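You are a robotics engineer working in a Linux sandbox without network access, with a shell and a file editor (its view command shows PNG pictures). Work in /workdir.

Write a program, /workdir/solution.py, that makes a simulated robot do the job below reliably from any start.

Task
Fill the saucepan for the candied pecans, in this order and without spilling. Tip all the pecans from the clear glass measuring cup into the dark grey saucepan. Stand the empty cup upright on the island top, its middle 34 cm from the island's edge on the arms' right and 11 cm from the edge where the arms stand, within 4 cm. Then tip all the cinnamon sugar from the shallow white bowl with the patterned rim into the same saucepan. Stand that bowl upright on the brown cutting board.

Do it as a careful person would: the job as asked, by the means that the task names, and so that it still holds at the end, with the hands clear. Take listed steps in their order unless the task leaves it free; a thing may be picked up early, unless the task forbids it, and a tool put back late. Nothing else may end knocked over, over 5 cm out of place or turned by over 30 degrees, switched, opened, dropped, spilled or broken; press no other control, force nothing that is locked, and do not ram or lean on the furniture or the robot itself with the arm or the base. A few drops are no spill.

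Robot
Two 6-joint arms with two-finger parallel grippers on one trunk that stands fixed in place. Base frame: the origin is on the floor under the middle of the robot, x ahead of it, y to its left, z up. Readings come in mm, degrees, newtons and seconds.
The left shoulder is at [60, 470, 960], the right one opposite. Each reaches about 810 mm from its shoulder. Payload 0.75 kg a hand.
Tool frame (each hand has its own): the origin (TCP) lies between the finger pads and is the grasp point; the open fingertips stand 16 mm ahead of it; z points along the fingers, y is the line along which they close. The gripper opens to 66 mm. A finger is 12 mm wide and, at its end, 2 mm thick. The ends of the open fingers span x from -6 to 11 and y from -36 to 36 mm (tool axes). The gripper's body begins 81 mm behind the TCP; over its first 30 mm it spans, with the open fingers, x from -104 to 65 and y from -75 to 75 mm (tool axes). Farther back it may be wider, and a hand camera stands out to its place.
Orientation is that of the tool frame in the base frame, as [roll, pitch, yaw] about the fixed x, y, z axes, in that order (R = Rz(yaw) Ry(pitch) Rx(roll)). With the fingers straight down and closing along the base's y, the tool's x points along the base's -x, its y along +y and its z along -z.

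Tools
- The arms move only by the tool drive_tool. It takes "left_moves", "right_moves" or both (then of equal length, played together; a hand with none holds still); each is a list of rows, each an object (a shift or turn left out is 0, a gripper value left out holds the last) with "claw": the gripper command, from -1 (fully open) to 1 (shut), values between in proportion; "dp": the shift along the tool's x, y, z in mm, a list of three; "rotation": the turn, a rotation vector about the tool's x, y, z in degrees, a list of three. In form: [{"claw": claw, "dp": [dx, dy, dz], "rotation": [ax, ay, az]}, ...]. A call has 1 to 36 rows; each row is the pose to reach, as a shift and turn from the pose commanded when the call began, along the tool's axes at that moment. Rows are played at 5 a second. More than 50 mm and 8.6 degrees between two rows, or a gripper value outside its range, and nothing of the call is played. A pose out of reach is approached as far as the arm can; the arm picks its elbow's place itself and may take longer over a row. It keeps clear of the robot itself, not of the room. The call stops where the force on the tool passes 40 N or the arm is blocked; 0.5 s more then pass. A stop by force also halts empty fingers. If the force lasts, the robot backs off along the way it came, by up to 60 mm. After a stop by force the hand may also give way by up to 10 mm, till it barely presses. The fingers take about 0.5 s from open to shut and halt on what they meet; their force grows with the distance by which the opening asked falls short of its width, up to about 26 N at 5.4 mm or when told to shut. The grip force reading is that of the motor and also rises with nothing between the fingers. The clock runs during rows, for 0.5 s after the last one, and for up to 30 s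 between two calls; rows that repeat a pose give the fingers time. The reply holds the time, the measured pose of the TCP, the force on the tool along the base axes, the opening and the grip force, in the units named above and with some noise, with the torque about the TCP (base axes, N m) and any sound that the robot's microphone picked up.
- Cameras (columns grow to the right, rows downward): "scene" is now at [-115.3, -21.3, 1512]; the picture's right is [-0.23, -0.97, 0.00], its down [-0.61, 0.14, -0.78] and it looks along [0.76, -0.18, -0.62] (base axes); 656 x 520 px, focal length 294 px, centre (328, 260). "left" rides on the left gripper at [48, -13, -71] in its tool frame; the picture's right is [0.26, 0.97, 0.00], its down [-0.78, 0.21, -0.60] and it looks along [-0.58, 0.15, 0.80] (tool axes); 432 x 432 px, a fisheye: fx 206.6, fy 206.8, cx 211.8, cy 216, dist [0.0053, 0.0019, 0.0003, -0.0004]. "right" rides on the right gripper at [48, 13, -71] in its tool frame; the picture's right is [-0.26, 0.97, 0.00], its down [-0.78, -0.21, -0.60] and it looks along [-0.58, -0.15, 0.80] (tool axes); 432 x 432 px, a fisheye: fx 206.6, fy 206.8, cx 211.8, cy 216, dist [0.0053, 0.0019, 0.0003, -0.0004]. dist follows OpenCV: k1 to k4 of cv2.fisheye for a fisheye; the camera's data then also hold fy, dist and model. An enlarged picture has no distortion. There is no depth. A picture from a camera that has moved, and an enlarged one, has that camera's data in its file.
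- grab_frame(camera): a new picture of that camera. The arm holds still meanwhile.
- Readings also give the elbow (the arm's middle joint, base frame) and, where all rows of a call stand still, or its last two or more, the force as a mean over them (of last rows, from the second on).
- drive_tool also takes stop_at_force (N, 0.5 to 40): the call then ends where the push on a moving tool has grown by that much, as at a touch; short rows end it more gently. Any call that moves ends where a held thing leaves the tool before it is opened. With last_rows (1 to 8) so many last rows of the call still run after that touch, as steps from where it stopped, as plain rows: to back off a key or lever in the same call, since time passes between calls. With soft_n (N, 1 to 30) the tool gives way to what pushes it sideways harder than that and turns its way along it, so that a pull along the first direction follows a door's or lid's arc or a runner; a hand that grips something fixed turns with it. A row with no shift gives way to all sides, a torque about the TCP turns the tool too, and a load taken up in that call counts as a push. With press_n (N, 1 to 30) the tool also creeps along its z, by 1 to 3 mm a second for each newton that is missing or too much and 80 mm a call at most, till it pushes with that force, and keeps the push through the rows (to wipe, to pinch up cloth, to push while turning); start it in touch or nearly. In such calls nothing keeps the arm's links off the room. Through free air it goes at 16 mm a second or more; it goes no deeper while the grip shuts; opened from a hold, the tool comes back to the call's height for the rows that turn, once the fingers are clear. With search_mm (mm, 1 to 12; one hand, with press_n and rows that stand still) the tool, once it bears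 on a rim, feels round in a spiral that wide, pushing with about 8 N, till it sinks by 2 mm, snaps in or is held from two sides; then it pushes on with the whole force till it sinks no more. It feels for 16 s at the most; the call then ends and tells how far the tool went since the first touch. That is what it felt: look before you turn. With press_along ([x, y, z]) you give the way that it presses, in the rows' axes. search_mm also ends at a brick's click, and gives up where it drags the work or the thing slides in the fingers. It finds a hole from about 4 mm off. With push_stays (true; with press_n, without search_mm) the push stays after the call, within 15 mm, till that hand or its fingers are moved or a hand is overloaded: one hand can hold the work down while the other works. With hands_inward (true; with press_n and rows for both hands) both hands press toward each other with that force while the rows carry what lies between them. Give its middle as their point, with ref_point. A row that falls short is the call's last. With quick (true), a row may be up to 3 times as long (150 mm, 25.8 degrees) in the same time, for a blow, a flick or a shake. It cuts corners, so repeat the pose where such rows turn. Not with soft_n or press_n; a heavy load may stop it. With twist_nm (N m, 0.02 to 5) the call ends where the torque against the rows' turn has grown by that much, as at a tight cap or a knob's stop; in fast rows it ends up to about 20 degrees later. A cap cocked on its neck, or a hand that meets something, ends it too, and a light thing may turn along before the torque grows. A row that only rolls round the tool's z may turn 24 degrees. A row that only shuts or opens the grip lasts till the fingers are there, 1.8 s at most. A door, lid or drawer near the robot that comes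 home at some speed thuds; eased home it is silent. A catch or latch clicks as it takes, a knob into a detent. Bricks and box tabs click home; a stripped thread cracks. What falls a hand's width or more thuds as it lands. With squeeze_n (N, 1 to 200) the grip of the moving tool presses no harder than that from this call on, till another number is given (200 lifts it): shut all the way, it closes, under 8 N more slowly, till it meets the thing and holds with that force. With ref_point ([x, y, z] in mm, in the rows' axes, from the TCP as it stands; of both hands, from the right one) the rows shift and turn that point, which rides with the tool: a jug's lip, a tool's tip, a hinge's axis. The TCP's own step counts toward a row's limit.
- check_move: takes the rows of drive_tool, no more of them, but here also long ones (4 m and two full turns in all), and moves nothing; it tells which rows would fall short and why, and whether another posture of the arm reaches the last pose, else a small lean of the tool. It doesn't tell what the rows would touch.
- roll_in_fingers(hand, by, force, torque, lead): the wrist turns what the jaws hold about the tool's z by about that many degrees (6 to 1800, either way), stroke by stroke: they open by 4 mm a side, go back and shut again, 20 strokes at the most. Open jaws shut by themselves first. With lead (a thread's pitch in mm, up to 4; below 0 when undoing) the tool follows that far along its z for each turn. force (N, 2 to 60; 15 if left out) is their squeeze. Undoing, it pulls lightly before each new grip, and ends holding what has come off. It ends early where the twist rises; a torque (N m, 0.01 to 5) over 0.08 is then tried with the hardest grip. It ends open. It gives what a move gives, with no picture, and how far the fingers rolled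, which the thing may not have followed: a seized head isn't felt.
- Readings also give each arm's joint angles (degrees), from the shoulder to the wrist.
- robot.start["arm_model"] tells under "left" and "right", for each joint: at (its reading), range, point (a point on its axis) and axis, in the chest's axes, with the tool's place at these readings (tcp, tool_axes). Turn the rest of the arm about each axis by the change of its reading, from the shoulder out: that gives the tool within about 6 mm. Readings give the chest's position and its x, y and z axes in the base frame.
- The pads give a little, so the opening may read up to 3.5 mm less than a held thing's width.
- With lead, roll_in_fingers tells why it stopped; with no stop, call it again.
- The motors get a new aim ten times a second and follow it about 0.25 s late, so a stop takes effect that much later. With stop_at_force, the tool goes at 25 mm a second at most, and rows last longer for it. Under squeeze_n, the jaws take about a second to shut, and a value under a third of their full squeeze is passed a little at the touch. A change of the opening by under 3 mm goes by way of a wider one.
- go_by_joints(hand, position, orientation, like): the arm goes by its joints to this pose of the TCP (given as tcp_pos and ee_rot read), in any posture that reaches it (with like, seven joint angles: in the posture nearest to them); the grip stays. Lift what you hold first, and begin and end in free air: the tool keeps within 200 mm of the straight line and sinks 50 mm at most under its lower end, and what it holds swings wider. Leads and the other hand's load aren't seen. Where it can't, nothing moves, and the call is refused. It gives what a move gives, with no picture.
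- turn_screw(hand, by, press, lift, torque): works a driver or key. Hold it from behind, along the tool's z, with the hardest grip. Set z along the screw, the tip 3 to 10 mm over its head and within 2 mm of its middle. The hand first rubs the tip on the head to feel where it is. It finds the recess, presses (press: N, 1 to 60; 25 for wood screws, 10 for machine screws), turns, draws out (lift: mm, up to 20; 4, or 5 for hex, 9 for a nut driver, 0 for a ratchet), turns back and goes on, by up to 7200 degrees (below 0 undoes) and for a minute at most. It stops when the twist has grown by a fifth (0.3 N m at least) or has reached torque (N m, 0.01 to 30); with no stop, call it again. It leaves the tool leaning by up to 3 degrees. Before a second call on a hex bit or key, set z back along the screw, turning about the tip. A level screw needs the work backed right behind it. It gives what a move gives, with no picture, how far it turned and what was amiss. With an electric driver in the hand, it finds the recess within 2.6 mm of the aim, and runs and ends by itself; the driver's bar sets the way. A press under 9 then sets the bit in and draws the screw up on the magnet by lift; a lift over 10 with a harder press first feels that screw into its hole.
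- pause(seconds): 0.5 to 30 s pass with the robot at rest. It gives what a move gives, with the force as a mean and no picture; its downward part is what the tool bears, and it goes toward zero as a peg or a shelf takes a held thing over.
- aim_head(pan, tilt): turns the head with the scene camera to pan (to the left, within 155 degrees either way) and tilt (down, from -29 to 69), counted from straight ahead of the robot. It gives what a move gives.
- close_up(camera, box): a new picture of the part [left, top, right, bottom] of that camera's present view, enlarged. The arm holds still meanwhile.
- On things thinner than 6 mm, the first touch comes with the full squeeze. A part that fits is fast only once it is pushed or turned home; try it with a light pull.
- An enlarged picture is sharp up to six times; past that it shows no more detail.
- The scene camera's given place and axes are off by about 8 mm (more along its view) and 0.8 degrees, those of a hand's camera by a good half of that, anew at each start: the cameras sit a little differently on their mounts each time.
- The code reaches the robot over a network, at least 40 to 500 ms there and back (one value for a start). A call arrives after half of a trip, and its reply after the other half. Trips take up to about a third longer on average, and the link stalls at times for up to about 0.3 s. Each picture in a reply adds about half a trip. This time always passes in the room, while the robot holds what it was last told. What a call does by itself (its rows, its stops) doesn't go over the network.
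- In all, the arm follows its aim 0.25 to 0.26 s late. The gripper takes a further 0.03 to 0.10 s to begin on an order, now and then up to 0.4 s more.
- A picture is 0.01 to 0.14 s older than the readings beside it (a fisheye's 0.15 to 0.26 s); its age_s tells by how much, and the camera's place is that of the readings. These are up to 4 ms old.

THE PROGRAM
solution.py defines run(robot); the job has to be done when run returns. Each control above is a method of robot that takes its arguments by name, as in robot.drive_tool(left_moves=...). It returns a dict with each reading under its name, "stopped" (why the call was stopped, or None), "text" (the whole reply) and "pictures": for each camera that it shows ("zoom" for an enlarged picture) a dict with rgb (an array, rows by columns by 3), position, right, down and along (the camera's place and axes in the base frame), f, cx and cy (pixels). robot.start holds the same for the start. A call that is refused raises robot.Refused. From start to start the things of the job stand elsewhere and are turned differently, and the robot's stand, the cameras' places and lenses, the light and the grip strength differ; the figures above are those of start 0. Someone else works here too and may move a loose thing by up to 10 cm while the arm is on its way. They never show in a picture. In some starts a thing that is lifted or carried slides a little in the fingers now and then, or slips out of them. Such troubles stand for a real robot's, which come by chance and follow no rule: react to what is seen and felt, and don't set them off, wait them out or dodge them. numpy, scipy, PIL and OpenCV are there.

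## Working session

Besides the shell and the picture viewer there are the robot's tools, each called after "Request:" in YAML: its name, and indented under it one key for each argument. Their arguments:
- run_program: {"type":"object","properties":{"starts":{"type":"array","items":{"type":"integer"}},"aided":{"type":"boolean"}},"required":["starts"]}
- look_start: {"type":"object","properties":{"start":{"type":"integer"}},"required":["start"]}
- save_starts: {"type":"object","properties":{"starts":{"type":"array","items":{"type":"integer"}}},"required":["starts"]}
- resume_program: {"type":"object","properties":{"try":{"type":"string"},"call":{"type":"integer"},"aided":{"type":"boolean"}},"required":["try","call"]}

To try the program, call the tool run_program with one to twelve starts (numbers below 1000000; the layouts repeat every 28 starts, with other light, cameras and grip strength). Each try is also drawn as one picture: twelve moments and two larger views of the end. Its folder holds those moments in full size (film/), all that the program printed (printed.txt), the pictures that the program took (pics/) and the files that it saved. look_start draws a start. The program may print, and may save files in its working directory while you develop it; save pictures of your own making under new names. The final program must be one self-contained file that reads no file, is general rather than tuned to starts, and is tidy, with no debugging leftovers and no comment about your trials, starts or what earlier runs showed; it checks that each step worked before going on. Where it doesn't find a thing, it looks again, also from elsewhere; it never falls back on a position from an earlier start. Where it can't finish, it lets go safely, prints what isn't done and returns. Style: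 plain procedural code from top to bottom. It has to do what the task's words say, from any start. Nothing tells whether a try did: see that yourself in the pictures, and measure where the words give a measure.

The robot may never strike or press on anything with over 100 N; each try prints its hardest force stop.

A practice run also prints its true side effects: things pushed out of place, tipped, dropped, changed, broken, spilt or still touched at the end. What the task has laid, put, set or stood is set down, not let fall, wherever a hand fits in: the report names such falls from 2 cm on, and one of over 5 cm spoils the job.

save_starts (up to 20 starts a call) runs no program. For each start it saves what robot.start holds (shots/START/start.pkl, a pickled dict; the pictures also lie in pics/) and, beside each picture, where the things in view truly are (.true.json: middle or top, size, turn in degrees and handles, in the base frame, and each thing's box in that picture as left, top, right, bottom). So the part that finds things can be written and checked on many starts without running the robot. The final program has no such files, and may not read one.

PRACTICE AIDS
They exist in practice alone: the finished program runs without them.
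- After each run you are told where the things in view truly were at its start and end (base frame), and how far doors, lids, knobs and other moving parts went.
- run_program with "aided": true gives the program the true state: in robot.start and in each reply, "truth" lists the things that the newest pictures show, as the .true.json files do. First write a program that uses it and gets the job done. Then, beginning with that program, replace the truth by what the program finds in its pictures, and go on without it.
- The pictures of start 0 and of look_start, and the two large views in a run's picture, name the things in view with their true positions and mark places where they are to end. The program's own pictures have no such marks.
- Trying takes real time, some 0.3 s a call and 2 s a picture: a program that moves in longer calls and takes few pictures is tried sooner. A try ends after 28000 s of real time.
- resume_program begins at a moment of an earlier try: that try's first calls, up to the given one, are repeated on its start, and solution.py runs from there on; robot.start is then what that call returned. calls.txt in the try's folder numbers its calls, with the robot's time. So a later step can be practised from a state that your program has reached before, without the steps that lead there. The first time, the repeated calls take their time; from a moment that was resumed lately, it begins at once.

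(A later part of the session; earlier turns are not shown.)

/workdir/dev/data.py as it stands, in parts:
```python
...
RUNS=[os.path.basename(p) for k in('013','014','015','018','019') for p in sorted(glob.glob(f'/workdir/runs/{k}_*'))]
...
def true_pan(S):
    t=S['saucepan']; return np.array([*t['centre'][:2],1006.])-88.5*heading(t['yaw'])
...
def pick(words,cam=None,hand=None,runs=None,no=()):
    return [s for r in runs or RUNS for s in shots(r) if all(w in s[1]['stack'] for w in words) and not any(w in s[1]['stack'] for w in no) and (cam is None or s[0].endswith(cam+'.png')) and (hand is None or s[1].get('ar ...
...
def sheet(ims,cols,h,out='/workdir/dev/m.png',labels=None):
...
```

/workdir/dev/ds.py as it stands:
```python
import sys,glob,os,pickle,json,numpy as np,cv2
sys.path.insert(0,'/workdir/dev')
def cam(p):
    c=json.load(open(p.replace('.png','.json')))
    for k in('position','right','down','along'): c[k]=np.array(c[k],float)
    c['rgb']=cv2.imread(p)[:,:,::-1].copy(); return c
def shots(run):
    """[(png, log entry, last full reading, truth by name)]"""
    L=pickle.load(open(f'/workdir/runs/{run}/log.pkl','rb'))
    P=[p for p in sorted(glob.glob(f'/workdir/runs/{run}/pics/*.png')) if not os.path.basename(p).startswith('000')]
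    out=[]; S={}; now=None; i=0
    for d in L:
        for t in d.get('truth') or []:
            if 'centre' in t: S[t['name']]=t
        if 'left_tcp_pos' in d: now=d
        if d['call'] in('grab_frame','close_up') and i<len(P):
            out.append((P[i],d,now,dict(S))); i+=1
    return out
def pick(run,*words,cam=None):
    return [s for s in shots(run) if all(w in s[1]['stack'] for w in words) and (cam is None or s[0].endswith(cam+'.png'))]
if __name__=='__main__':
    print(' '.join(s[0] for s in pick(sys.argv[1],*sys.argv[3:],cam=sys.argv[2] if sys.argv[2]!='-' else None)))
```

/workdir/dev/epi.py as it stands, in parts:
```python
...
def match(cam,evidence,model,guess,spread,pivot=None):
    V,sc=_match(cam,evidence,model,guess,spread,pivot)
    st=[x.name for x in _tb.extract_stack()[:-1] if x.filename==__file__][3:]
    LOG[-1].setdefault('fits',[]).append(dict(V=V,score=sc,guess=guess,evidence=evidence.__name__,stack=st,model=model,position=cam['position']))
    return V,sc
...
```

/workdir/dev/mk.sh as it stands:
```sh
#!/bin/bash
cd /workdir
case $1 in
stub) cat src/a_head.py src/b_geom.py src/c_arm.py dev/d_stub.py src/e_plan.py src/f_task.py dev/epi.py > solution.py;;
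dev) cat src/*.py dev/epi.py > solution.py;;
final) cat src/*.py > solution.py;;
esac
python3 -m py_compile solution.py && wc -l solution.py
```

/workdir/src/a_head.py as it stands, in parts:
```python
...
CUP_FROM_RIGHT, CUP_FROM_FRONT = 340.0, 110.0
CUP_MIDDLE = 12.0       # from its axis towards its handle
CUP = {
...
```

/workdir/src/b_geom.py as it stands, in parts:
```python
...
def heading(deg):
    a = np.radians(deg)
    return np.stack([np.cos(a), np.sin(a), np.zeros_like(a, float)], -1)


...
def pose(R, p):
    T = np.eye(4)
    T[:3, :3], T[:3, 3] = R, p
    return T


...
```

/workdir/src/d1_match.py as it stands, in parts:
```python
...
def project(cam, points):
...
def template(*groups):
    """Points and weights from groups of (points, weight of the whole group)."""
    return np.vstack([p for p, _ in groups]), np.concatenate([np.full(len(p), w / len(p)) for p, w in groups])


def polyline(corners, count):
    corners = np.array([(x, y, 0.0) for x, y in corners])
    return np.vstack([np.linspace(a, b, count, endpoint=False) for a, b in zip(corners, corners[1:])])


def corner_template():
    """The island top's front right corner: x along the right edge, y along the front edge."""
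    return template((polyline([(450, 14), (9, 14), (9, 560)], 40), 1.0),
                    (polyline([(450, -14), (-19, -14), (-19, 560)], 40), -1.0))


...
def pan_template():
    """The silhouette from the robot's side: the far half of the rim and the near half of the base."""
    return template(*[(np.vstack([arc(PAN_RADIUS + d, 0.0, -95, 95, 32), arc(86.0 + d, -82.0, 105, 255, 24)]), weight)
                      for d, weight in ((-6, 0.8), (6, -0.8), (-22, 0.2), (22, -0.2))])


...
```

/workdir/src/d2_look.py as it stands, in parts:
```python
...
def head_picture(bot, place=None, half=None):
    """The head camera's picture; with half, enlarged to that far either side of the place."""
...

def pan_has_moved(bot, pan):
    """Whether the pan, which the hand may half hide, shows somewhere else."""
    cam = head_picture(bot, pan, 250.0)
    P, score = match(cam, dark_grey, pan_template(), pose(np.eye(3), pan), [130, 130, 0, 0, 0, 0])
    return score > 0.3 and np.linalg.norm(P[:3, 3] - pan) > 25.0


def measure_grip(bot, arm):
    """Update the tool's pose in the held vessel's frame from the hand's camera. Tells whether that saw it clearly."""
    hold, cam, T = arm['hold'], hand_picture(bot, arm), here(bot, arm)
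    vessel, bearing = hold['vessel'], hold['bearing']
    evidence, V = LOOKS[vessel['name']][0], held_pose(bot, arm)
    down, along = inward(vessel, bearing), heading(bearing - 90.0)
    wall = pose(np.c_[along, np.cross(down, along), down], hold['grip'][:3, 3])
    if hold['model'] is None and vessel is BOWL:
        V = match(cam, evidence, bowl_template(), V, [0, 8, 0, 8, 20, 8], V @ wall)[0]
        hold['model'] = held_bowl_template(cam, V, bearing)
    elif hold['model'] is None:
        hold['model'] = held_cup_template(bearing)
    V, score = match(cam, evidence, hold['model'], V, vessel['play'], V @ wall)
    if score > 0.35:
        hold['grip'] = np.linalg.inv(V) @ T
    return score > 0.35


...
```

View /workdir/runs/020_start0/film.png

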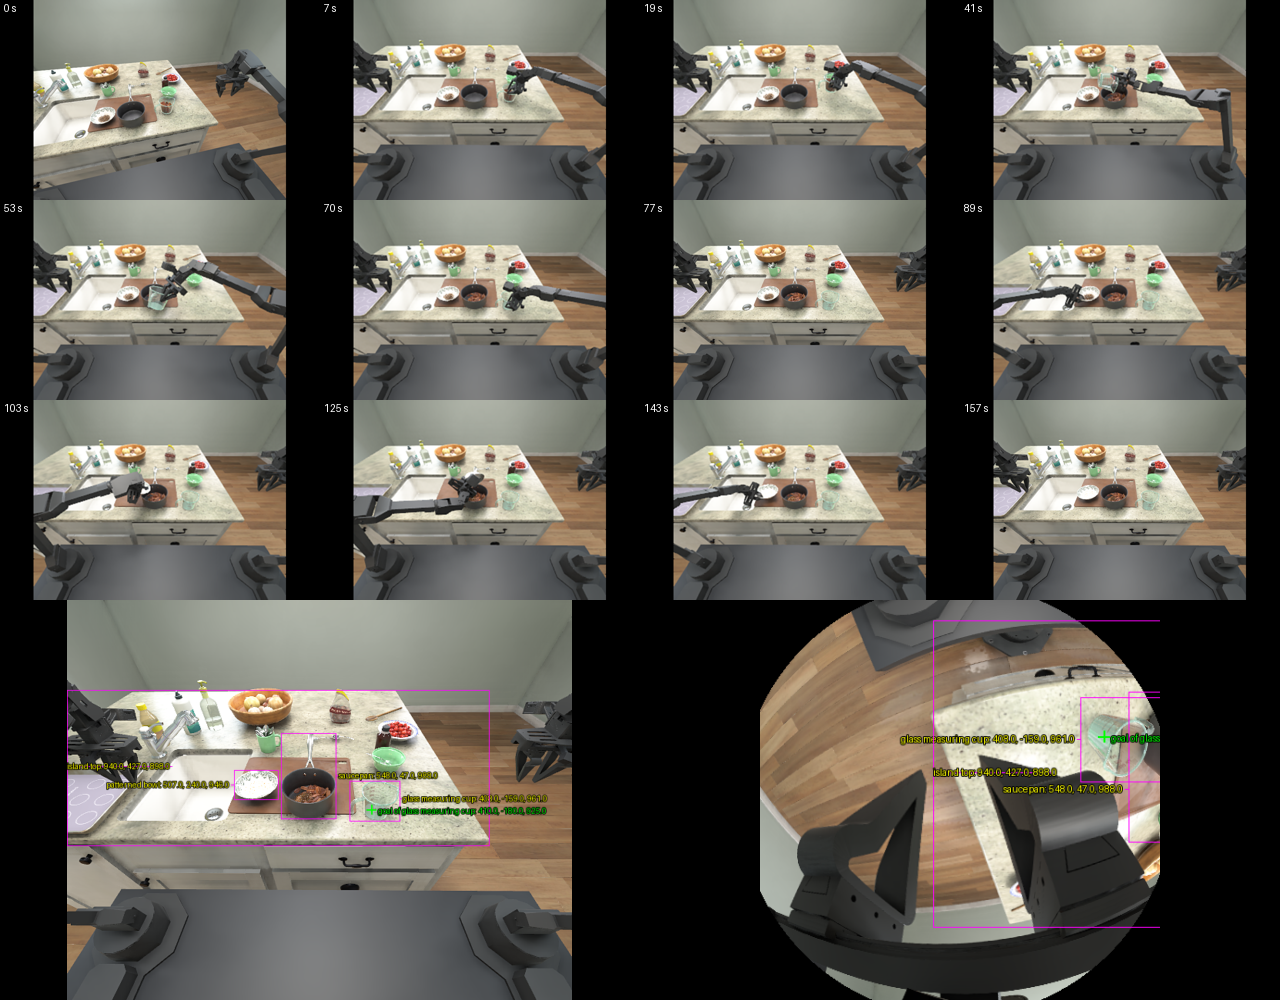

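```bash
cd /workdir/dev; cat > t14.py <<'EOF'
from data import *
rng=np.random.default_rng(0); A=[]
for r in [r for r in RUNS if r[:3] in('018','019')]:
    S=pick(['find_pan'],'zoom',None,[r])
    for s0,s in zip(S[0::3],S[2::3]):
        P,_=match(ds.cam(s0[0]),dark_grey,pan_template(),pose(np.eye(3),true_pan(s[3])),[60,60,30,0,0,0]); off=true_pan(s[3])-P[:3,3]
        c=ds.cam(s[0]); c['position']=c['position']+off+rng.normal(size=3)*[0,0,3]; row=[]
        for d in(0,30,50,90):
            G=pose(np.eye(3),true_pan(s[3])+d*heading(rng.uniform(0,360)))
            P,sc=match(c,dark_grey,pan_template(),G,[130,130,0,0,0,0]); _,s1=match(c,dark_grey,pan_template(),G,[10,10,0,0,0,0])
            row+=[sc,s1] 
        A.append(row)
A=np.array(A); print(A.min(0),A.max(0)); D=A[:,0::2]-A[:,1::2]; print(np.sort(D,0).T)
EOF
time python3 t14.py
```

```text
[ 0.36  0.25  0.36  0.1   0.36  0.02  0.35 -0.05] [0.78 0.77 0.78 0.38 0.78 0.28 0.77 0.19]
[[0.   0.   0.   0.   0.   0.   0.   0.   0.   0.   0.   0.   0.   0.   0.   0.   0.   0.   0.   0.   0.   0.   0.   0.   0.01 0.01 0.01 0.01 0.02 0.07 0.11]
 [0.02 0.1  0.18 0.19 0.19 0.21 0.24 0.26 0.26 0.28 0.32 0.34 0.37 0.37 0.38 0.39 0.39 0.39 0.4  0.4  0.41 0.42 0.42 0.43 0.43 0.43 0.45 0.46 0.49 0.49 0.54]
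 [0.12 0.18 0.23 0.29 0.31 0.33 0.35 0.35 0.38 0.4  0.45 0.45 0.47 0.48 0.48 0.5  0.51 0.51 0.53 0.53 0.53 0.55 0.56 0.56 0.58 0.6  0.62 0.63 0.64 0.67 0.71]
 [0.23 0.24 0.24 0.25 0.4  0.43 0.46 0.47 0.5  0.53 0.53 0.54 0.55 0.55 0.55 0.55 0.58 0.61 0.61 0.62 0.63 0.65 0.65 0.67 0.68 0.68 0.69 0.69 0.71 0.72 0.72]]
real	2m7.207s
user	2m17.742s
sys	0m13.704s
```

```bash
cd /workdir; python3 - <<'EOF'
p='src/d2_look.py'; s=open(p).read()
a=s.index('def pan_has_moved'); b=s.index('def measure_grip')
s=s[:a]+'''def pan_has_moved(bot, pan):
    """Whether the pan, which the hand may half hide, matches much better somewhere else."""
    cam = head_picture(bot, pan, 250.0)
    near, far = (match(cam, dark_grey, pan_template(), pose(np.eye(3), pan), [by, by, 0, 0, 0, 0])[1] for by in (12, 130))
    return far > near + 0.17


'''+s[b:]
open(p,'w').write(s)
p='src/d1_match.py'; s=open(p).read()
s=s.replace("""    return template((polyline([(450, 14), (9, 14), (9, 560)], 40), 1.0),
                    (polyline([(450, -14), (-19, -14), (-19, 560)], 40), -1.0))""","""    return template((polyline([(450, 18), (9, 18), (9, 560)], 40), 1.0),
                    (polyline([(450, -10), (-19, -10), (-19, 560)], 40), -1.0))""")
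open(p,'w').write(s)
p='src/a_head.py'; s=open(p).read()
s=s.replace("CUP_MIDDLE = 12.0","CUP_MIDDLE = 14.0")
open(p,'w').write(s)
EOF
dev/mk.sh dev
```

```text
906 solution.py
```

Request:
run_program:
  starts: [1,2,3,4,5,6,9,10,20,30,31,45]
  aided: true

```text
start 1: the program ran to its end; ended at 204 s after 136 calls; force stops 0; side effects: none; picture: runs/021_start1/film.png
truly, at the start (base frame, mm): glass measuring cup middle [484.0, -179.0, 961.0], turned -75.0 degrees; saucepan middle [548.0, 47.0, 988.0], turned 0.0 degrees; island top middle [940.0, 427.0, 898.0], turned 90.0 degrees; patterned bowl middle [505.0, 238.0, 946.0], turned 83.0 degrees
truly, at the end (base frame, mm): glass measuring cup middle [409.0, -174.0, 961.0], turned -88.0 degrees; saucepan middle [548.0, 47.0, 988.0], turned 0.0 degrees; island top middle [940.0, 427.0, 898.0], turned 90.0 degrees; patterned bowl middle [546.0, 218.0, 946.0], turned 91.0 degrees; cutting board top [572.0, 106.0, 921.0], turned 90.0 degrees
truly, parts that move: island top drawer slides from 0 (shut) to 390 (open) mm: 0 at the start, 0 to 0 on the way, 0 at the end
Setback: the bowl is sliding out of the fingers.

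start 2: the program ran to its end; ended at 176 s after 106 calls; force stops 0; side effects: none; picture: runs/021_start2/film.png
truly, at the start (base frame, mm): glass measuring cup middle [484.0, -179.0, 961.0], turned -75.0 degrees; saucepan middle [548.0, 47.0, 988.0], turned 0.0 degrees; island top middle [940.0, 427.0, 898.0], turned 90.0 degrees; patterned bowl middle [584.0, 250.0, 946.0], turned 175.0 degrees
truly, at the end (base frame, mm): glass measuring cup middle [405.0, -175.0, 961.0], turned -71.0 degrees; saucepan middle [548.0, 47.0, 988.0], turned 0.0 degrees; island top middle [940.0, 427.0, 898.0], turned 90.0 degrees; patterned bowl middle [588.0, 245.0, 946.0], turned 175.0 degrees; cutting board top [572.0, 106.0, 921.0], turned 90.0 degrees
truly, parts that move: island top drawer slides from 0 (shut) to 390 (open) mm: 0 at the start, 0 to 0 on the way, 0 at the end

start 3: the program ran to its end; ended at 182 s after 111 calls; force stops 0; side effects: none; picture: runs/021_start3/film.png
truly, at the start (base frame, mm): glass measuring cup middle [484.0, -179.0, 961.0], turned -75.0 degrees; saucepan middle [548.0, 47.0, 988.0], turned 0.0 degrees; island top middle [940.0, 427.0, 898.0], turned 90.0 degrees; patterned bowl middle [608.0, 266.0, 946.0], turned 85.0 degrees
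truly, at the end (base frame, mm): glass measuring cup middle [408.0, -176.0, 961.0], turned -78.0 degrees; saucepan middle [548.0, 47.0, 988.0], turned 0.0 degrees; island top middle [940.0, 427.0, 898.0], turned 90.0 degrees; patterned bowl middle [618.0, 265.0, 946.0], turned 89.0 degrees; cutting board top [572.0, 106.0, 921.0], turned 90.0 degrees
truly, parts that move: island top drawer slides from 0 (shut) to 390 (open) mm: 0 at the start, 0 to 0 on the way, 0 at the end

start 4: the program ran to its end; ended at 153 s after 110 calls; force stops 0; side effects: none; picture: runs/021_start4/film.png
truly, at the start (base frame, mm): glass measuring cup middle [484.0, -279.0, 961.0], turned -75.0 degrees; saucepan middle [548.0, -53.0, 988.0], turned 0.0 degrees; island top middle [940.0, 327.0, 898.0], turned 90.0 degrees; patterned bowl middle [593.0, 147.0, 946.0], turned -76.0 degrees; small green bowl middle [656.0, -363.0, 949.0], turned 90.0 degrees; sugar spoon middle [656.0, -335.0, 962.0], turned -88.0 degrees
truly, at the end (base frame, mm): glass measuring cup middle [408.0, -255.0, 961.0], turned -71.0 degrees; saucepan middle [548.0, -53.0, 988.0], turned 0.0 degrees; island top middle [940.0, 327.0, 898.0], turned 90.0 degrees; patterned bowl middle [596.0, 144.0, 946.0], turned -76.0 degrees; cutting board top [572.0, 6.0, 921.0], turned 90.0 degrees; small green bowl middle [656.0, -363.0, 949.0], turned 90.0 degrees
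truly, parts that move: island top drawer slides from 0 (shut) to 390 (open) mm: 0 at the start, 0 to 0 on the way, 0 at the end

start 5: the program ran to its end; ended at 159 s after 108 calls; force stops 0; side effects: none; picture: runs/021_start5/film.png
truly, at the start (base frame, mm): glass measuring cup middle [484.0, -179.0, 961.0], turned -75.0 degrees; saucepan middle [548.0, 47.0, 988.0], turned 0.0 degrees; island top middle [940.0, 427.0, 898.0], turned 90.0 degrees; patterned bowl middle [543.0, 259.0, 946.0], turned 4.0 degrees
truly, at the end (base frame, mm): glass measuring cup middle [407.0, -161.0, 961.0], turned -72.0 degrees; saucepan middle [548.0, 47.0, 988.0], turned 0.0 degrees; island top middle [940.0, 427.0, 898.0], turned 90.0 degrees; patterned bowl middle [547.0, 260.0, 946.0], turned 6.0 degrees; cutting board top [572.0, 106.0, 921.0], turned 90.0 degrees
truly, parts that move: island top drawer slides from 0 (shut) to 390 (open) mm: 0 at the start, 0 to 0 on the way, 0 at the end

start 6: the program ran to its end; ended at 159 s after 108 calls; force stops 0; side effects: none; picture: runs/021_start6/film.png
truly, at the start (base frame, mm): glass measuring cup middle [484.0, -179.0, 961.0], turned -75.0 degrees; saucepan middle [548.0, 47.0, 988.0], turned 0.0 degrees; island top middle [940.0, 427.0, 898.0], turned 90.0 degrees; patterned bowl middle [578.0, 244.0, 946.0], turned -170.0 degrees
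truly, at the end (base frame, mm): glass measuring cup middle [406.0, -182.0, 961.0], turned -86.0 degrees; saucepan middle [548.0, 47.0, 988.0], turned 0.0 degrees; island top middle [940.0, 427.0, 898.0], turned 90.0 degrees; patterned bowl middle [583.0, 238.0, 946.0], turned -173.0 degrees; cutting board top [572.0, 106.0, 921.0], turned 90.0 degrees
truly, parts that move: island top drawer slides from 0 (shut) to 390 (open) mm: 0 at the start, 0 to 0 on the way, 0 at the end

start 9: the program ran to its end; ended at 192 s after 106 calls; force stops 0; side effects: none; picture: runs/021_start9/film.png
truly, at the start (base frame, mm): glass measuring cup middle [484.0, -179.0, 961.0], turned -75.0 degrees; saucepan middle [548.0, 47.0, 988.0], turned 0.0 degrees; island top middle [940.0, 427.0, 898.0], turned 90.0 degrees; patterned bowl middle [559.0, 261.0, 946.0], turned 175.0 degrees
truly, at the end (base frame, mm): glass measuring cup middle [412.0, -177.0, 961.0], turned -86.0 degrees; saucepan middle [548.0, 47.0, 988.0], turned 0.0 degrees; island top middle [940.0, 427.0, 898.0], turned 90.0 degrees; patterned bowl middle [566.0, 249.0, 946.0], turned 173.0 degrees
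truly, parts that move: island top drawer slides from 0 (shut) to 390 (open) mm: 0 at the start, 0 to 0 on the way, 0 at the end

start 10: the program ran to its end; ended at 174 s after 108 calls; force stops 0; side effects: none; picture: runs/021_start10/film.png
truly, at the start (base frame, mm): glass measuring cup middle [534.0, -129.0, 961.0], turned -75.0 degrees; saucepan middle [598.0, 97.0, 988.0], turned 0.0 degrees; island top middle [990.0, 477.0, 898.0], turned 90.0 degrees; patterned bowl middle [542.0, 282.0, 946.0], turned -179.0 degrees
truly, at the end (base frame, mm): glass measuring cup middle [447.0, -120.0, 961.0], turned -68.0 degrees; saucepan middle [598.0, 97.0, 988.0], turned 0.0 degrees; island top middle [990.0, 477.0, 898.0], turned 90.0 degrees; patterned bowl middle [553.0, 298.0, 946.0], turned -177.0 degrees
truly, parts that move: island top drawer slides from 0 (shut) to 390 (open) mm: 0 at the start, 0 to 0 on the way, 0 at the end

start 20: the program ran to its end; ended at 195 s after 108 calls; force stops 0; side effects: none; picture: runs/021_start20/film.png
truly, at the start (base frame, mm): glass measuring cup middle [534.0, -229.0, 961.0], turned -75.0 degrees; saucepan middle [598.0, -3.0, 988.0], turned 0.0 degrees; island top middle [990.0, 377.0, 898.0], turned 90.0 degrees; patterned bowl middle [546.0, 199.0, 946.0], turned -170.0 degrees
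truly, at the end (base frame, mm): glass measuring cup middle [456.0, -234.0, 961.0], turned -86.0 degrees; saucepan middle [598.0, -3.0, 988.0], turned 0.0 degrees; island top middle [990.0, 377.0, 898.0], turned 90.0 degrees; patterned bowl middle [555.0, 201.0, 946.0], turned -164.0 degrees
truly, parts that move: island top drawer slides from 0 (shut) to 390 (open) mm: 0 at the start, 0 to 0 on the way, 0 at the end

start 30: the program ran to its end; ended at 182 s after 129 calls; force stops 0; side effects: none; picture: runs/021_start30/film.png
truly, at the start (base frame, mm): glass measuring cup middle [484.0, -179.0, 961.0], turned -75.0 degrees; saucepan middle [548.0, 47.0, 988.0], turned 0.0 degrees; island top middle [940.0, 427.0, 898.0], turned 90.0 degrees; patterned bowl middle [584.0, 250.0, 946.0], turned 175.0 degrees
truly, at the end (base frame, mm): glass measuring cup middle [404.0, -162.0, 961.0], turned -74.0 degrees; saucepan middle [548.0, 47.0, 988.0], turned 0.0 degrees; island top middle [940.0, 427.0, 898.0], turned 90.0 degrees; patterned bowl middle [587.0, 250.0, 946.0], turned 171.0 degrees; cutting board top [572.0, 106.0, 921.0], turned 90.0 degrees
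truly, parts that move: island top drawer slides from 0 (shut) to 390 (open) mm: 0 at the start, 0 to 0 on the way, 0 at the end
Setback: the bowl is prying the fingers apart.

start 31: the program ran to its end; ended at 160 s after 108 calls; force stops 0; side effects: none; picture: runs/021_start31/film.png
truly, at the start (base frame, mm): glass measuring cup middle [484.0, -179.0, 961.0], turned -75.0 degrees; saucepan middle [548.0, 47.0, 988.0], turned 0.0 degrees; island top middle [940.0, 427.0, 898.0], turned 90.0 degrees; patterned bowl middle [608.0, 266.0, 946.0], turned 85.0 degrees
truly, at the end (base frame, mm): glass measuring cup middle [410.0, -158.0, 961.0], turned -69.0 degrees; saucepan middle [548.0, 47.0, 988.0], turned 0.0 degrees; island top middle [940.0, 427.0, 898.0], turned 90.0 degrees; patterned bowl middle [615.0, 264.0, 946.0], turned 81.0 degrees; cutting board top [572.0, 106.0, 921.0], turned 90.0 degrees
truly, parts that move: island top drawer slides from 0 (shut) to 390 (open) mm: 0 at the start, 0 to 0 on the way, 0 at the end

start 45: the program ran to its end; ended at 181 s after 108 calls; force stops 0; side effects: none; picture: runs/021_start45/film.png
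truly, at the start (base frame, mm): glass measuring cup middle [484.0, -129.0, 961.0], turned -75.0 degrees; saucepan middle [548.0, 97.0, 988.0], turned 0.0 degrees; island top middle [940.0, 477.0, 898.0], turned 90.0 degrees; patterned bowl middle [536.0, 299.0, 946.0], turned -169.0 degrees
truly, at the end (base frame, mm): glass measuring cup middle [409.0, -119.0, 961.0], turned -80.0 degrees; saucepan middle [548.0, 97.0, 988.0], turned 0.0 degrees; island top middle [940.0, 477.0, 898.0], turned 90.0 degrees; patterned bowl middle [533.0, 293.0, 946.0], turned -176.0 degrees
truly, parts that move: island top drawer slides from 0 (shut) to 390 (open) mm: 0 at the start, 0 to 0 on the way, 0 at the end
```

```bash
cd /workdir/dev; python3 lg.py 021_start1 52 112 | cut -c1-200; echo; python3 lg.py 021_start30 55 92 | cut -c1-200; cat > ends.py <<'EOF'
from data import *
import sys
ims=[];L=[]
for r in sorted([os.path.basename(p) for p in glob.glob(f'/workdir/runs/{sys.argv[1]}_*')],key=lambda r:int(r.split('start')[1])):
    P=sorted(glob.glob(f'/workdir/runs/{r}/pics/*_scene.png'))[-1]; c=ds.cam(P)
    Z=sorted(glob.glob(f'/workdir/runs/{r}/pics/*_zoom.png'))[-1]
    u=project(c,[520,30,950]).astype(int); k=c['f']/290
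    ims+=[c['rgb'][int(u[1]-60*k):int(u[1]+60*k),int(u[0]-125*k):int(u[0]+125*k)]]; L+=[r]
ims=[cv2.resize(i,(625,300),interpolation=cv2.INTER_CUBIC) for i in ims]
sheet(ims,3,300,labels=L)
EOF
python3 ends.py 021
```

```text
52 t79 set_down>withdraw p[ 354 -168 1101] sag[-3.   0.7 -0.   2.6] F[ 2  2 -8] w33.4 V[ 409 -174  961] y-88 t0 z[ 915 1008] PAN[548  47 988] y0  
53 t82  p[ 304 -471 1158] sag[-3.6  0.2 -0.7  1.7] F[ 1  1 -8] w33.4 V[ 409 -174  961] y-88 t0 z[ 915 1008]  
54    pic scene check_placed>find  [0.96 [ 306 -522  915] yaw1 tilt0]
55    pic zoom check_placed>find  [0.87 [ 409 -193 1009] yaw94 tilt0]
56    pic scene find  [0.42 [570 114 921] yaw-0 tilt0]
57    pic zoom pick_up>hover_over>find  [0.67 [500 240 971] yaw0 tilt0]
58 t87 pick_up>hover_over p[ 443  268 1062] sag[ 0.   0.6 -0.3  0. ] F[2 1 8] w33.0 V[505 238 946] y83 t0 z[921 970]  
59    pic left pick_up>hover_over>see_vessel  [0.39 [506 242 958] yaw0 tilt2]
60 t90 pick_up p[422 287 995] sag[ 2.4  0.8  0.1 -1.9] F[12 -7  3] w33.0 V[505 238 946] y83 t0 z[921 970]  
61    pic left pick_up>see_vessel  [0.41 [506 241 957] yaw0 tilt3]
62 t91 pick_up>settle p[424 282 989] sag[ 0.9  0.4 -0.8 -2.4] F[-11   7  -5] w33.0 V[505 238 946] y83 t0 z[921 970]  
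63 t92 pick_up p[444 274 958] sag[ 0.8  0.6 -0.7 -2.3] F[-10   6  -1] w33.0 V[505 238 946] y83 t0 z[921 970]  
64 t94 pick_up p[450 269 949] sag[-0.3  1.   0.  -2.5] F[0 0 5] w33.0 V[505 238 946] y83 t0 z[921 970]  
65 t95 pick_up>set_claw p[451 268 950] sag[-0.1  0.7  0.2 -1.9] F[ 1 -1  6] w4.2 V[504 239 946] y84 t1 z[920 972]  
66    pic left pick_up>measure_grip  [0.38 [507 241 960] yaw1 tilt3] d16 y-2 h1 t1 s-1 [1.01 [506 241 960] yaw1 tilt2] d16 y-2 h0 t0 s-1
67 t98 lift p[448 269 972] sag[-0.1  0.7  0.2 -1.9] F[ -1   1 -13] w4.2 V[501 239 967] y83 t1 z[941 992]  
68    pic left lift>measure_grip  [0.98 [503 241 982] yaw0 tilt3] d17 y-2 h1 t0 s-2
69 t100 lift p[ 451  269 1004] sag[-0.2  0.8 -0.9  0.7] F[  1   0 -13] w4.2 V[505 239 999] y83 t1 z[ 973 1025]  
70    pic left lift>measure_grip  [0.99 [ 506  241 1014] yaw0 tilt4] d16 y-2 h1 t1 s-1
71 t102 lift p[ 451  269 1036] sag[ 1.4  1.  -0.6 -1.9] F[ -1   0 -12] w4.6 V[492 243 965] y81 t41 z[ 881 1049]  
72    pic left lift>measure_grip  [0.18 [ 510  234 1040] yaw-10 tilt21] d9 y-0 h1 t-22 s-7
73 t105 let_go p[450 271 985] sag[ 1.2  0.8 -0.9 -1.2] F[1 0 7] w4.0 V[518 233 949] y88 t6 z[915 982]  
74    pic left let_go>measure_grip  [0.52 [514 240 973] yaw5 tilt12] d4 y-1 h10 t3 s-3
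75 t107 let_go>set_down p[451 270 975] sag[ 0.3  0.2 -1.4 -1.6] F[ 0 -2 10] w4.2 V[522 232 946] y89 t0 z[921 970]  
76 t108 let_go>set_down p[452 269 974] sag[ 0.3  0.2 -1.4 -1.6] F[-1  1 15] w4.2 V[524 231 946] y89 t1 z[919 973]  
77 t109 let_go>set_down p[451 269 961] sag[ 0.3  0.2 -1.4 -1.6] F[ 0  0 11] w4.8 V[526 231 953] y89 t17 z[ 900 1007]  
78 t110 let_go>set_down p[450 269 956] sag[ 0.3  0.2 -1.4 -1.6] F[-2  2 -2] w0.0 V[542 223 946] y90 t0 z[921 970] stopped in row 1 (left hand): the held thing left the tool; the commanded pose is now 
79 t111 let_go>set_down>withdraw p[450 269 955] sag[ 0.   0.6 -0.3  0. ] F[-1  0 -8] w0.0 V[542 223 946] y90 t0 z[921 970]  
80 t113 let_go>set_down>withdraw>set_claw p[450 269 956] sag[ 0.   0.6 -0.3  0. ] F[ 0 -1 -1] w33.0 V[542 223 946] y90 t0 z[921 970]  
81 t115 let_go>set_down>withdraw p[438 276 980] sag[ 0.   0.6 -0.3  0. ] F[11 -6 -2] w33.0 V[542 223 946] y90 t0 z[921 970]  
82 t116 let_go>set_down>withdraw p[ 422  284 1007] sag[-1.1  0.2 -0.1  0.9] F[ 2  0 -8] w33.0 V[542 223 946] y90 t0 z[921 970]  
83 t117 let_go>set_down>withdraw p[ 421  282 1101] sag[-0.9 -0.  -0.4 -0.3] F[ 0 -1 -9] w33.0 V[542 223 946] y90 t0 z[921 970]  
84 t120 let_go p[ 300  468 1162] sag[-1.8 -0.4 -0.8  0.7] F[ 0  0 -9] w33.0 V[542 223 946] y90 t0 z[921 970]  
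85    pic scene find  [0.42 [570 114 921] yaw-0 tilt0]
86    pic zoom pick_up>hover_over>find  [0.63 [536 225 972] yaw0 tilt0]
87 t124 pick_up>hover_over p[ 480  254 1056] sag[-1.4 -0.1  0.9  1.8] F[ 3 -1  7] w33.0 V[542 223 946] y90 t0 z[921 970]  
88    pic left pick_up>hover_over>see_vessel  [0.44 [544 227 958] yaw0 tilt2]
89 t126 pick_up p[457 270 996] sag[-0.5  0.5  0.2  0.4] F[14 -7  2] w33.0 V[542 223 946] y90 t0 z[921 970]  
90    pic left pick_up>see_vessel  [0.42 [543 226 957] yaw0 tilt3]
91 t128 pick_up>settle p[461 267 989] sag[-0.3 -0.1 -0.8  0.2] F[-12   7  -5] w33.0 V[542 223 946] y90 t0 z[921 970]  
92 t129 pick_up p[481 258 960] sag[ 0.2  0.1 -0.8 -0.2] F[-13   4  -1] w33.0 V[542 223 946] y90 t0 z[921 970]  
93 t131 pick_up p[487 256 945] sag[-0.3  0.5  0.6  0.5] F[ 2 -1  7] w33.0 V[542 223 946] y90 t0 z[921 970]  
94 t132 pick_up>set_claw p[488 256 948] sag[-0.7  0.7  0.9 -0.6] F[0 0 6] w3.8 V[538 224 946] y90 t0 z[921 971]  
95    pic left pick_up>measure_grip  [0.43 [542 226 958] yaw-1 tilt2] d15 y-3 h-0 t-1 s1 [1.02 [541 226 959] yaw-2 tilt2] d16 y-3 h-0 t-1 s1
96 t135 lift p[488 255 971] sag[-0.7  0.7  0.9 -0.6] F[  0   1 -12] w3.8 V[540 224 966] y91 t3 z[936 995]  
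97    pic left lift>measure_grip  [0.96 [543 226 979] yaw-0 tilt5] d17 y-2 h2 t-1 s1
98 t137 lift p[ 487  255 1005] sag[-1.7  1.   0.4  0.3] F[  0   2 -11] w3.8 V[ 539  225 1002] y92 t1 z[ 976 1028]  
99    pic left lift>measure_grip  [0.98 [ 541  227 1016] yaw0 tilt3] d17 y-2 h2 t-1 s1
100 t139 lift p[ 488  252 1033] sag[-0.1  0.9  0.3 -1.5] F[  0  -2 -12] w3.8 V[ 539  222 1031] y91 t0 z[1006 1056]  
101    pic left lift>measure_grip  [0.97 [ 542  223 1045] yaw0 tilt3] d17 y-2 h2 t-1 s1
102 t141 lift p[ 487  255 1064] sag[ 1.8  1.   0.5 -1.1] F[  0   0 -13] w3.8 V[ 538  225 1062] y91 t0 z[1037 1087]  
103    pic left lift>measure_grip  [0.97 [ 541  226 1076] yaw0 tilt3] d17 y-2 h2 t-1 s1
104    pic zoom tip_out>find  [0.91 [ 454   50 1006] yaw0 tilt0]
105 t145 tip_out p[ 365  142 1080] sag[ 1.4  0.7  0.4 -0. ] F[ -7  17 -12] w3.8 V[ 422  135 1069] y115 t15 z[1022 1116]  
106    pic left tip_out>measure_grip  [0.62 [ 426  135 1087] yaw24 tilt18] d18 y-2 h3 t-1 s1
107 t149 tip_out p[ 396  160 1090] sag[ 1.4  1.2  1.4 -0.4] F[-10  16 -11] w3.8 V[ 450  140 1075] y99 t33 z[1005 1145]  
108    pic left tip_out>measure_grip  [0.83 [ 454  134 1089] yaw6 tilt36] d17 y-1 h2 t-1 s1
109    pic zoom tip_out>pan_has_moved  [0.72 [ 452   51 1006] yaw0 tilt0] [0.72 [ 451   51 1006] yaw0 tilt0]
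110 t154 tip_out p[ 432  154 1104] sag[ 1.5  0.9  0.4 -0.2] F[-6  7 -4] w3.8 V[ 477  121 1083] y78 t52 z[1001 1165]  
111 t162 tip_out p[ 450  112 1138] sag[ 1.5  0.9  0.4 -0.2] F[ 10 -19   1] w3.8 V[ 479   70 1107] y-40 t89 z[1023 1191]  
112 t166 tip_out p[ 422   90 1138] sag[ 1.5  0.9  0.4 -0.2] F[ 1 -2  4] w3.6 V[ 453   50 1105] y-133 t111 z[1014 1197]  

55    pic zoom check_placed>find  [0.85 [ 409 -176 1010] yaw104 tilt0]
56    pic scene find  [0.49 [574 116 921] yaw-1 tilt0]
57    pic zoom pick_up>hover_over>find  [0.58 [585 258 972] yaw0 tilt0]
58 t80 pick_up>hover_over p[ 526  278 1066] sag[ 0.   0.6 -0.3  0. ] F[-13   6  -6] w33.0 V[584 250 946] y175 t0 z[921 970] PAN[548  47 988] y0  
59    pic left pick_up>hover_over>see_vessel  [0.51 [587 250 958] yaw-0 tilt4]
60 t82 pick_up p[498 294 990] sag[ 2.9  0.8  1.4 -1.8] F[16 -6  1] w33.0 V[584 250 946] y175 t0 z[921 970]  
61    pic left pick_up>see_vessel  [0.48 [585 257 957] yaw-0 tilt4]
62 t83 pick_up>settle p[502 297 987] sag[ 2.1  0.5  0.3 -2.1] F[-13   4  -2] w33.0 V[584 250 946] y175 t0 z[921 970]  
63 t84 pick_up p[519 287 954] sag[ 1.7  0.4  0.1 -2. ] F[-13   7   0] w33.0 V[584 250 946] y175 t0 z[921 970]  
64 t86 pick_up p[528 283 945] sag[ 0.2  0.6 -0.6  0.6] F[-14   6  -1] w33.0 V[584 250 946] y175 t0 z[921 970]  
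65 t87 pick_up>set_claw p[531 282 949] sag[ 0.1  0.6 -0.1 -1.1] F[-3  1  4] w4.2 V[581 248 947] y171 t3 z[916 978]  
66    pic left pick_up>measure_grip  [0.48 [585 253 961] yaw-4 tilt1] d15 y-3 h-0 t1 s6 [1.00 [585 253 962] yaw-4 tilt1] d16 y-3 h-0 t1 s6
67 t90 lift p[527 279 972] sag[ 0.1  0.6 -0.1 -1.1] F[ 0 -1 -9] w10.0 V[579 252 952] y177 t14 z[906 999]  
68    pic left let_go>measure_grip  [0.57 [589 254 965] yaw3 tilt14] d8 y-3 h10 t1 s2
69 t92 let_go>set_down p[528 280 964] sag[ 2.1  0.8 -0.5 -1.2] F[1 0 4] w3.6 V[583 250 957] y175 t2 z[930 984]  
70 t93 let_go>set_down p[527 281 954] sag[ 2.1  0.8 -0.5 -1.2] F[ 2 -2  4] w3.6 V[582 251 947] y175 t2 z[920 974]  
71 t94 let_go>set_down p[529 281 953] sag[ 2.1  0.8 -0.5 -1.2] F[ 1 -1  8] w3.6 V[583 251 946] y175 t2 z[919 974]  
72 t95 let_go>set_down p[531 281 952] sag[ 2.1  0.8 -0.5 -1.2] F[ 0  0 12] w3.6 V[585 250 947] y176 t2 z[919 974]  
73 t95 let_go>set_down>withdraw p[530 280 951] sag[ 0.   0.6 -0.3  0. ] F[ 3 -1 -3] w3.6 V[585 250 947] y176 t2 z[919 974]  
74 t97 let_go>set_down>withdraw>set_claw p[530 280 951] sag[ 0.   0.6 -0.3  0. ] F[ 6 -3 -2] w32.6 V[586 251 946] y176 t0 z[921 970]  
75 t98 let_go>set_down>withdraw p[518 289 971] sag[ 0.   0.6 -0.3  0. ] F[16 -5 -2] w32.6 V[586 251 946] y176 t0 z[921 970]  
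76 t100 let_go>set_down>withdraw p[ 502  297 1002] sag[ 0.   0.8  0.1 -1.8] F[15 -6  0] w32.6 V[586 251 946] y176 t0 z[921 970]  
77 t101 let_go>set_down>withdraw p[ 502  296 1101] sag[-0.3  0.7 -0.1 -1.4] F[ 2 -1 -8] w32.6 V[586 251 946] y176 t0 z[921 970]  
78 t104 let_go p[ 299  468 1156] sag[ 0.2  0.9  0.8 -1.4] F[11  0  7] w32.6 V[586 251 946] y176 t0 z[921 970]  
79    pic scene find  [0.49 [574 116 921] yaw-1 tilt0]
80    pic zoom pick_up>hover_over>find  [0.58 [588 259 972] yaw0 tilt0]
81 t108 pick_up>hover_over p[ 531  280 1061] sag[ 0.1  0.4 -0.5 -0.1] F[-7  4 -1] w32.6 V[586 251 946] y176 t0 z[921 970]  
82    pic left pick_up>hover_over>see_vessel  [0.53 [592 249 960] yaw-0 tilt3]
83 t110 pick_up p[504 292 994] sag[ 1.5  0.8  0.1 -0.9] F[16 -6  1] w32.6 V[586 251 946] y176 t0 z[921 970]  
84    pic left pick_up>see_vessel  [0.51 [587 258 957] yaw-0 tilt4]
85 t111 pick_up>settle p[503 296 986] sag[ 0.7  0.6 -0.1 -1.7] F[-13   4  -5] w32.6 V[586 251 946] y176 t0 z[921 970]  
86 t113 pick_up p[522 289 958] sag[-0.2  0.8  0.   0.6] F[-12   4   1] w32.6 V[586 251 946] y176 t0 z[921 970]  
87 t114 pick_up p[527 280 945] sag[-1.9  0.8  0.5 -0.1] F[-13   7   1] w32.6 V[586 251 946] y176 t0 z[921 970]  
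88 t115 pick_up>set_claw p[531 279 949] sag[ 1.8  0.7  0.6 -3. ] F[-2  1  4] w4.0 V[582 248 947] y171 t3 z[917 978]  
89    pic left pick_up>measure_grip  [0.46 [586 254 961] yaw0 tilt0] d14 y-4 h-1 t3 s2 [1.01 [585 255 962] yaw0 tilt0] d15 y-4 h-1 t3 s2
90 t118 lift p[531 282 967] sag[ 1.8  0.7  0.6 -3. ] F[  1  -2 -12] w4.0 V[582 250 960] y169 t3 z[931 990]  
91    pic left lift>measure_grip  [0.93 [586 256 975] yaw-2 tilt6] d15 y-3 h2 t2 s4
92 t120 lift p[ 530  282 1004] sag[ 0.1  1.2 -1.   0.2] F[ 6 -2 -9] w4.0 V[ 582  252 1001] y171 t1 z[ 975 1027]  
```

View /workdir/dev/m.png

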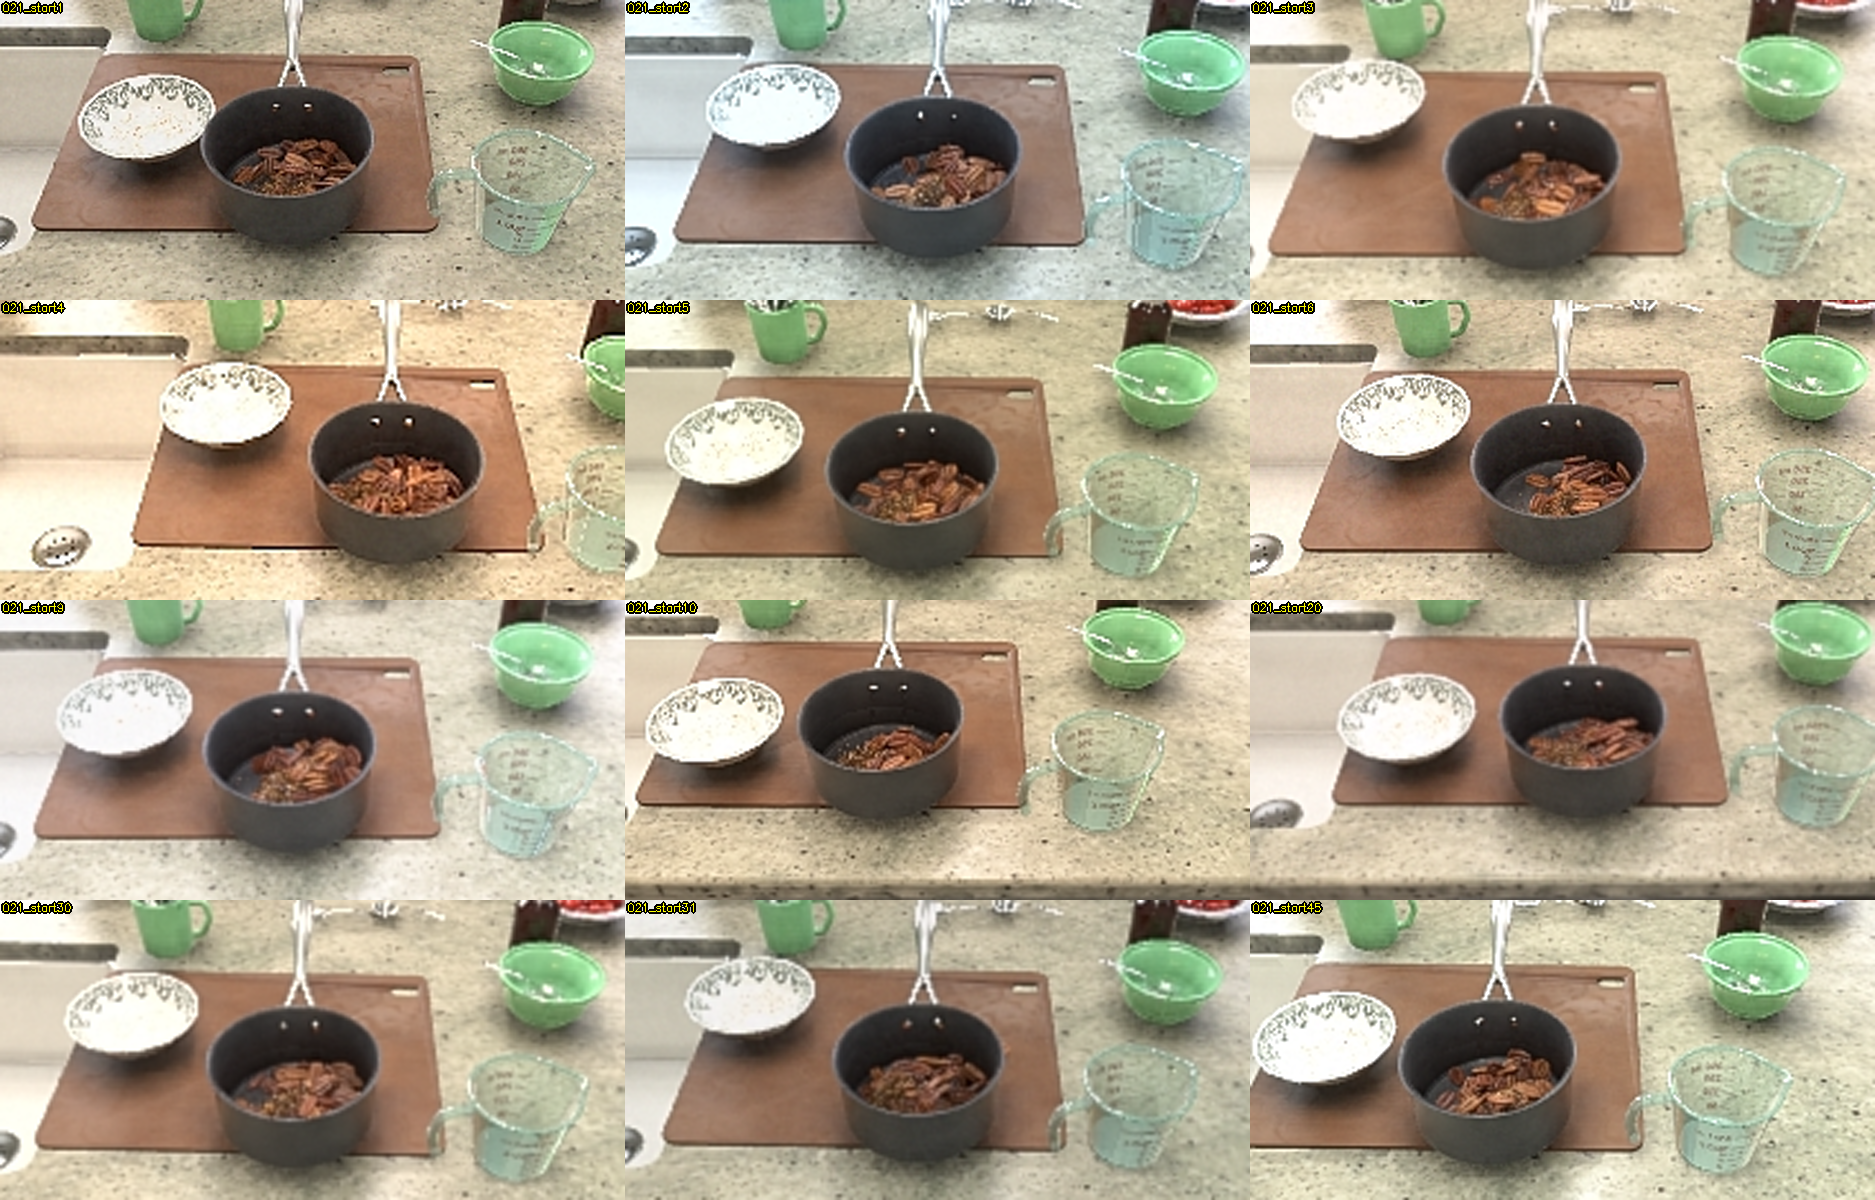

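```bash
cd /workdir/dev; ls ../runs/021_start31/pics | grep zoom | tr '\n' ' '; ls ../runs/021_start31/film; python3 - <<'EOF'
from data import *
Z=sorted(glob.glob('/workdir/runs/021_start31/pics/*_zoom.png'))
sheet([ds.cam(p)['rgb'] for p in Z[2:]],3,520,labels=[p[-12:] for p in Z[2:]])
EOF
```

```text
004_zoom.json 004_zoom.png 007_zoom.json 007_zoom.png 026_zoom.json 026_zoom.png 032_zoom.json 032_zoom.png 041_zoom.json 041_zoom.png 068_zoom.json 068_zoom.png 070_zoom.json 070_zoom.png 091_zoom.json 091_zoom.png 097_zoom.json 097_zoom.png 106_zoom.json 106_zoom.png 130_zoom.json 130_zoom.png 00_0s.png
01_7s.png
02_18s.png
03_40s.png
04_55s.png
05_72s.png
06_79s.png
07_92s.png
08_105s.png
09_127s.png
10_145s.png
11_160s.png
```

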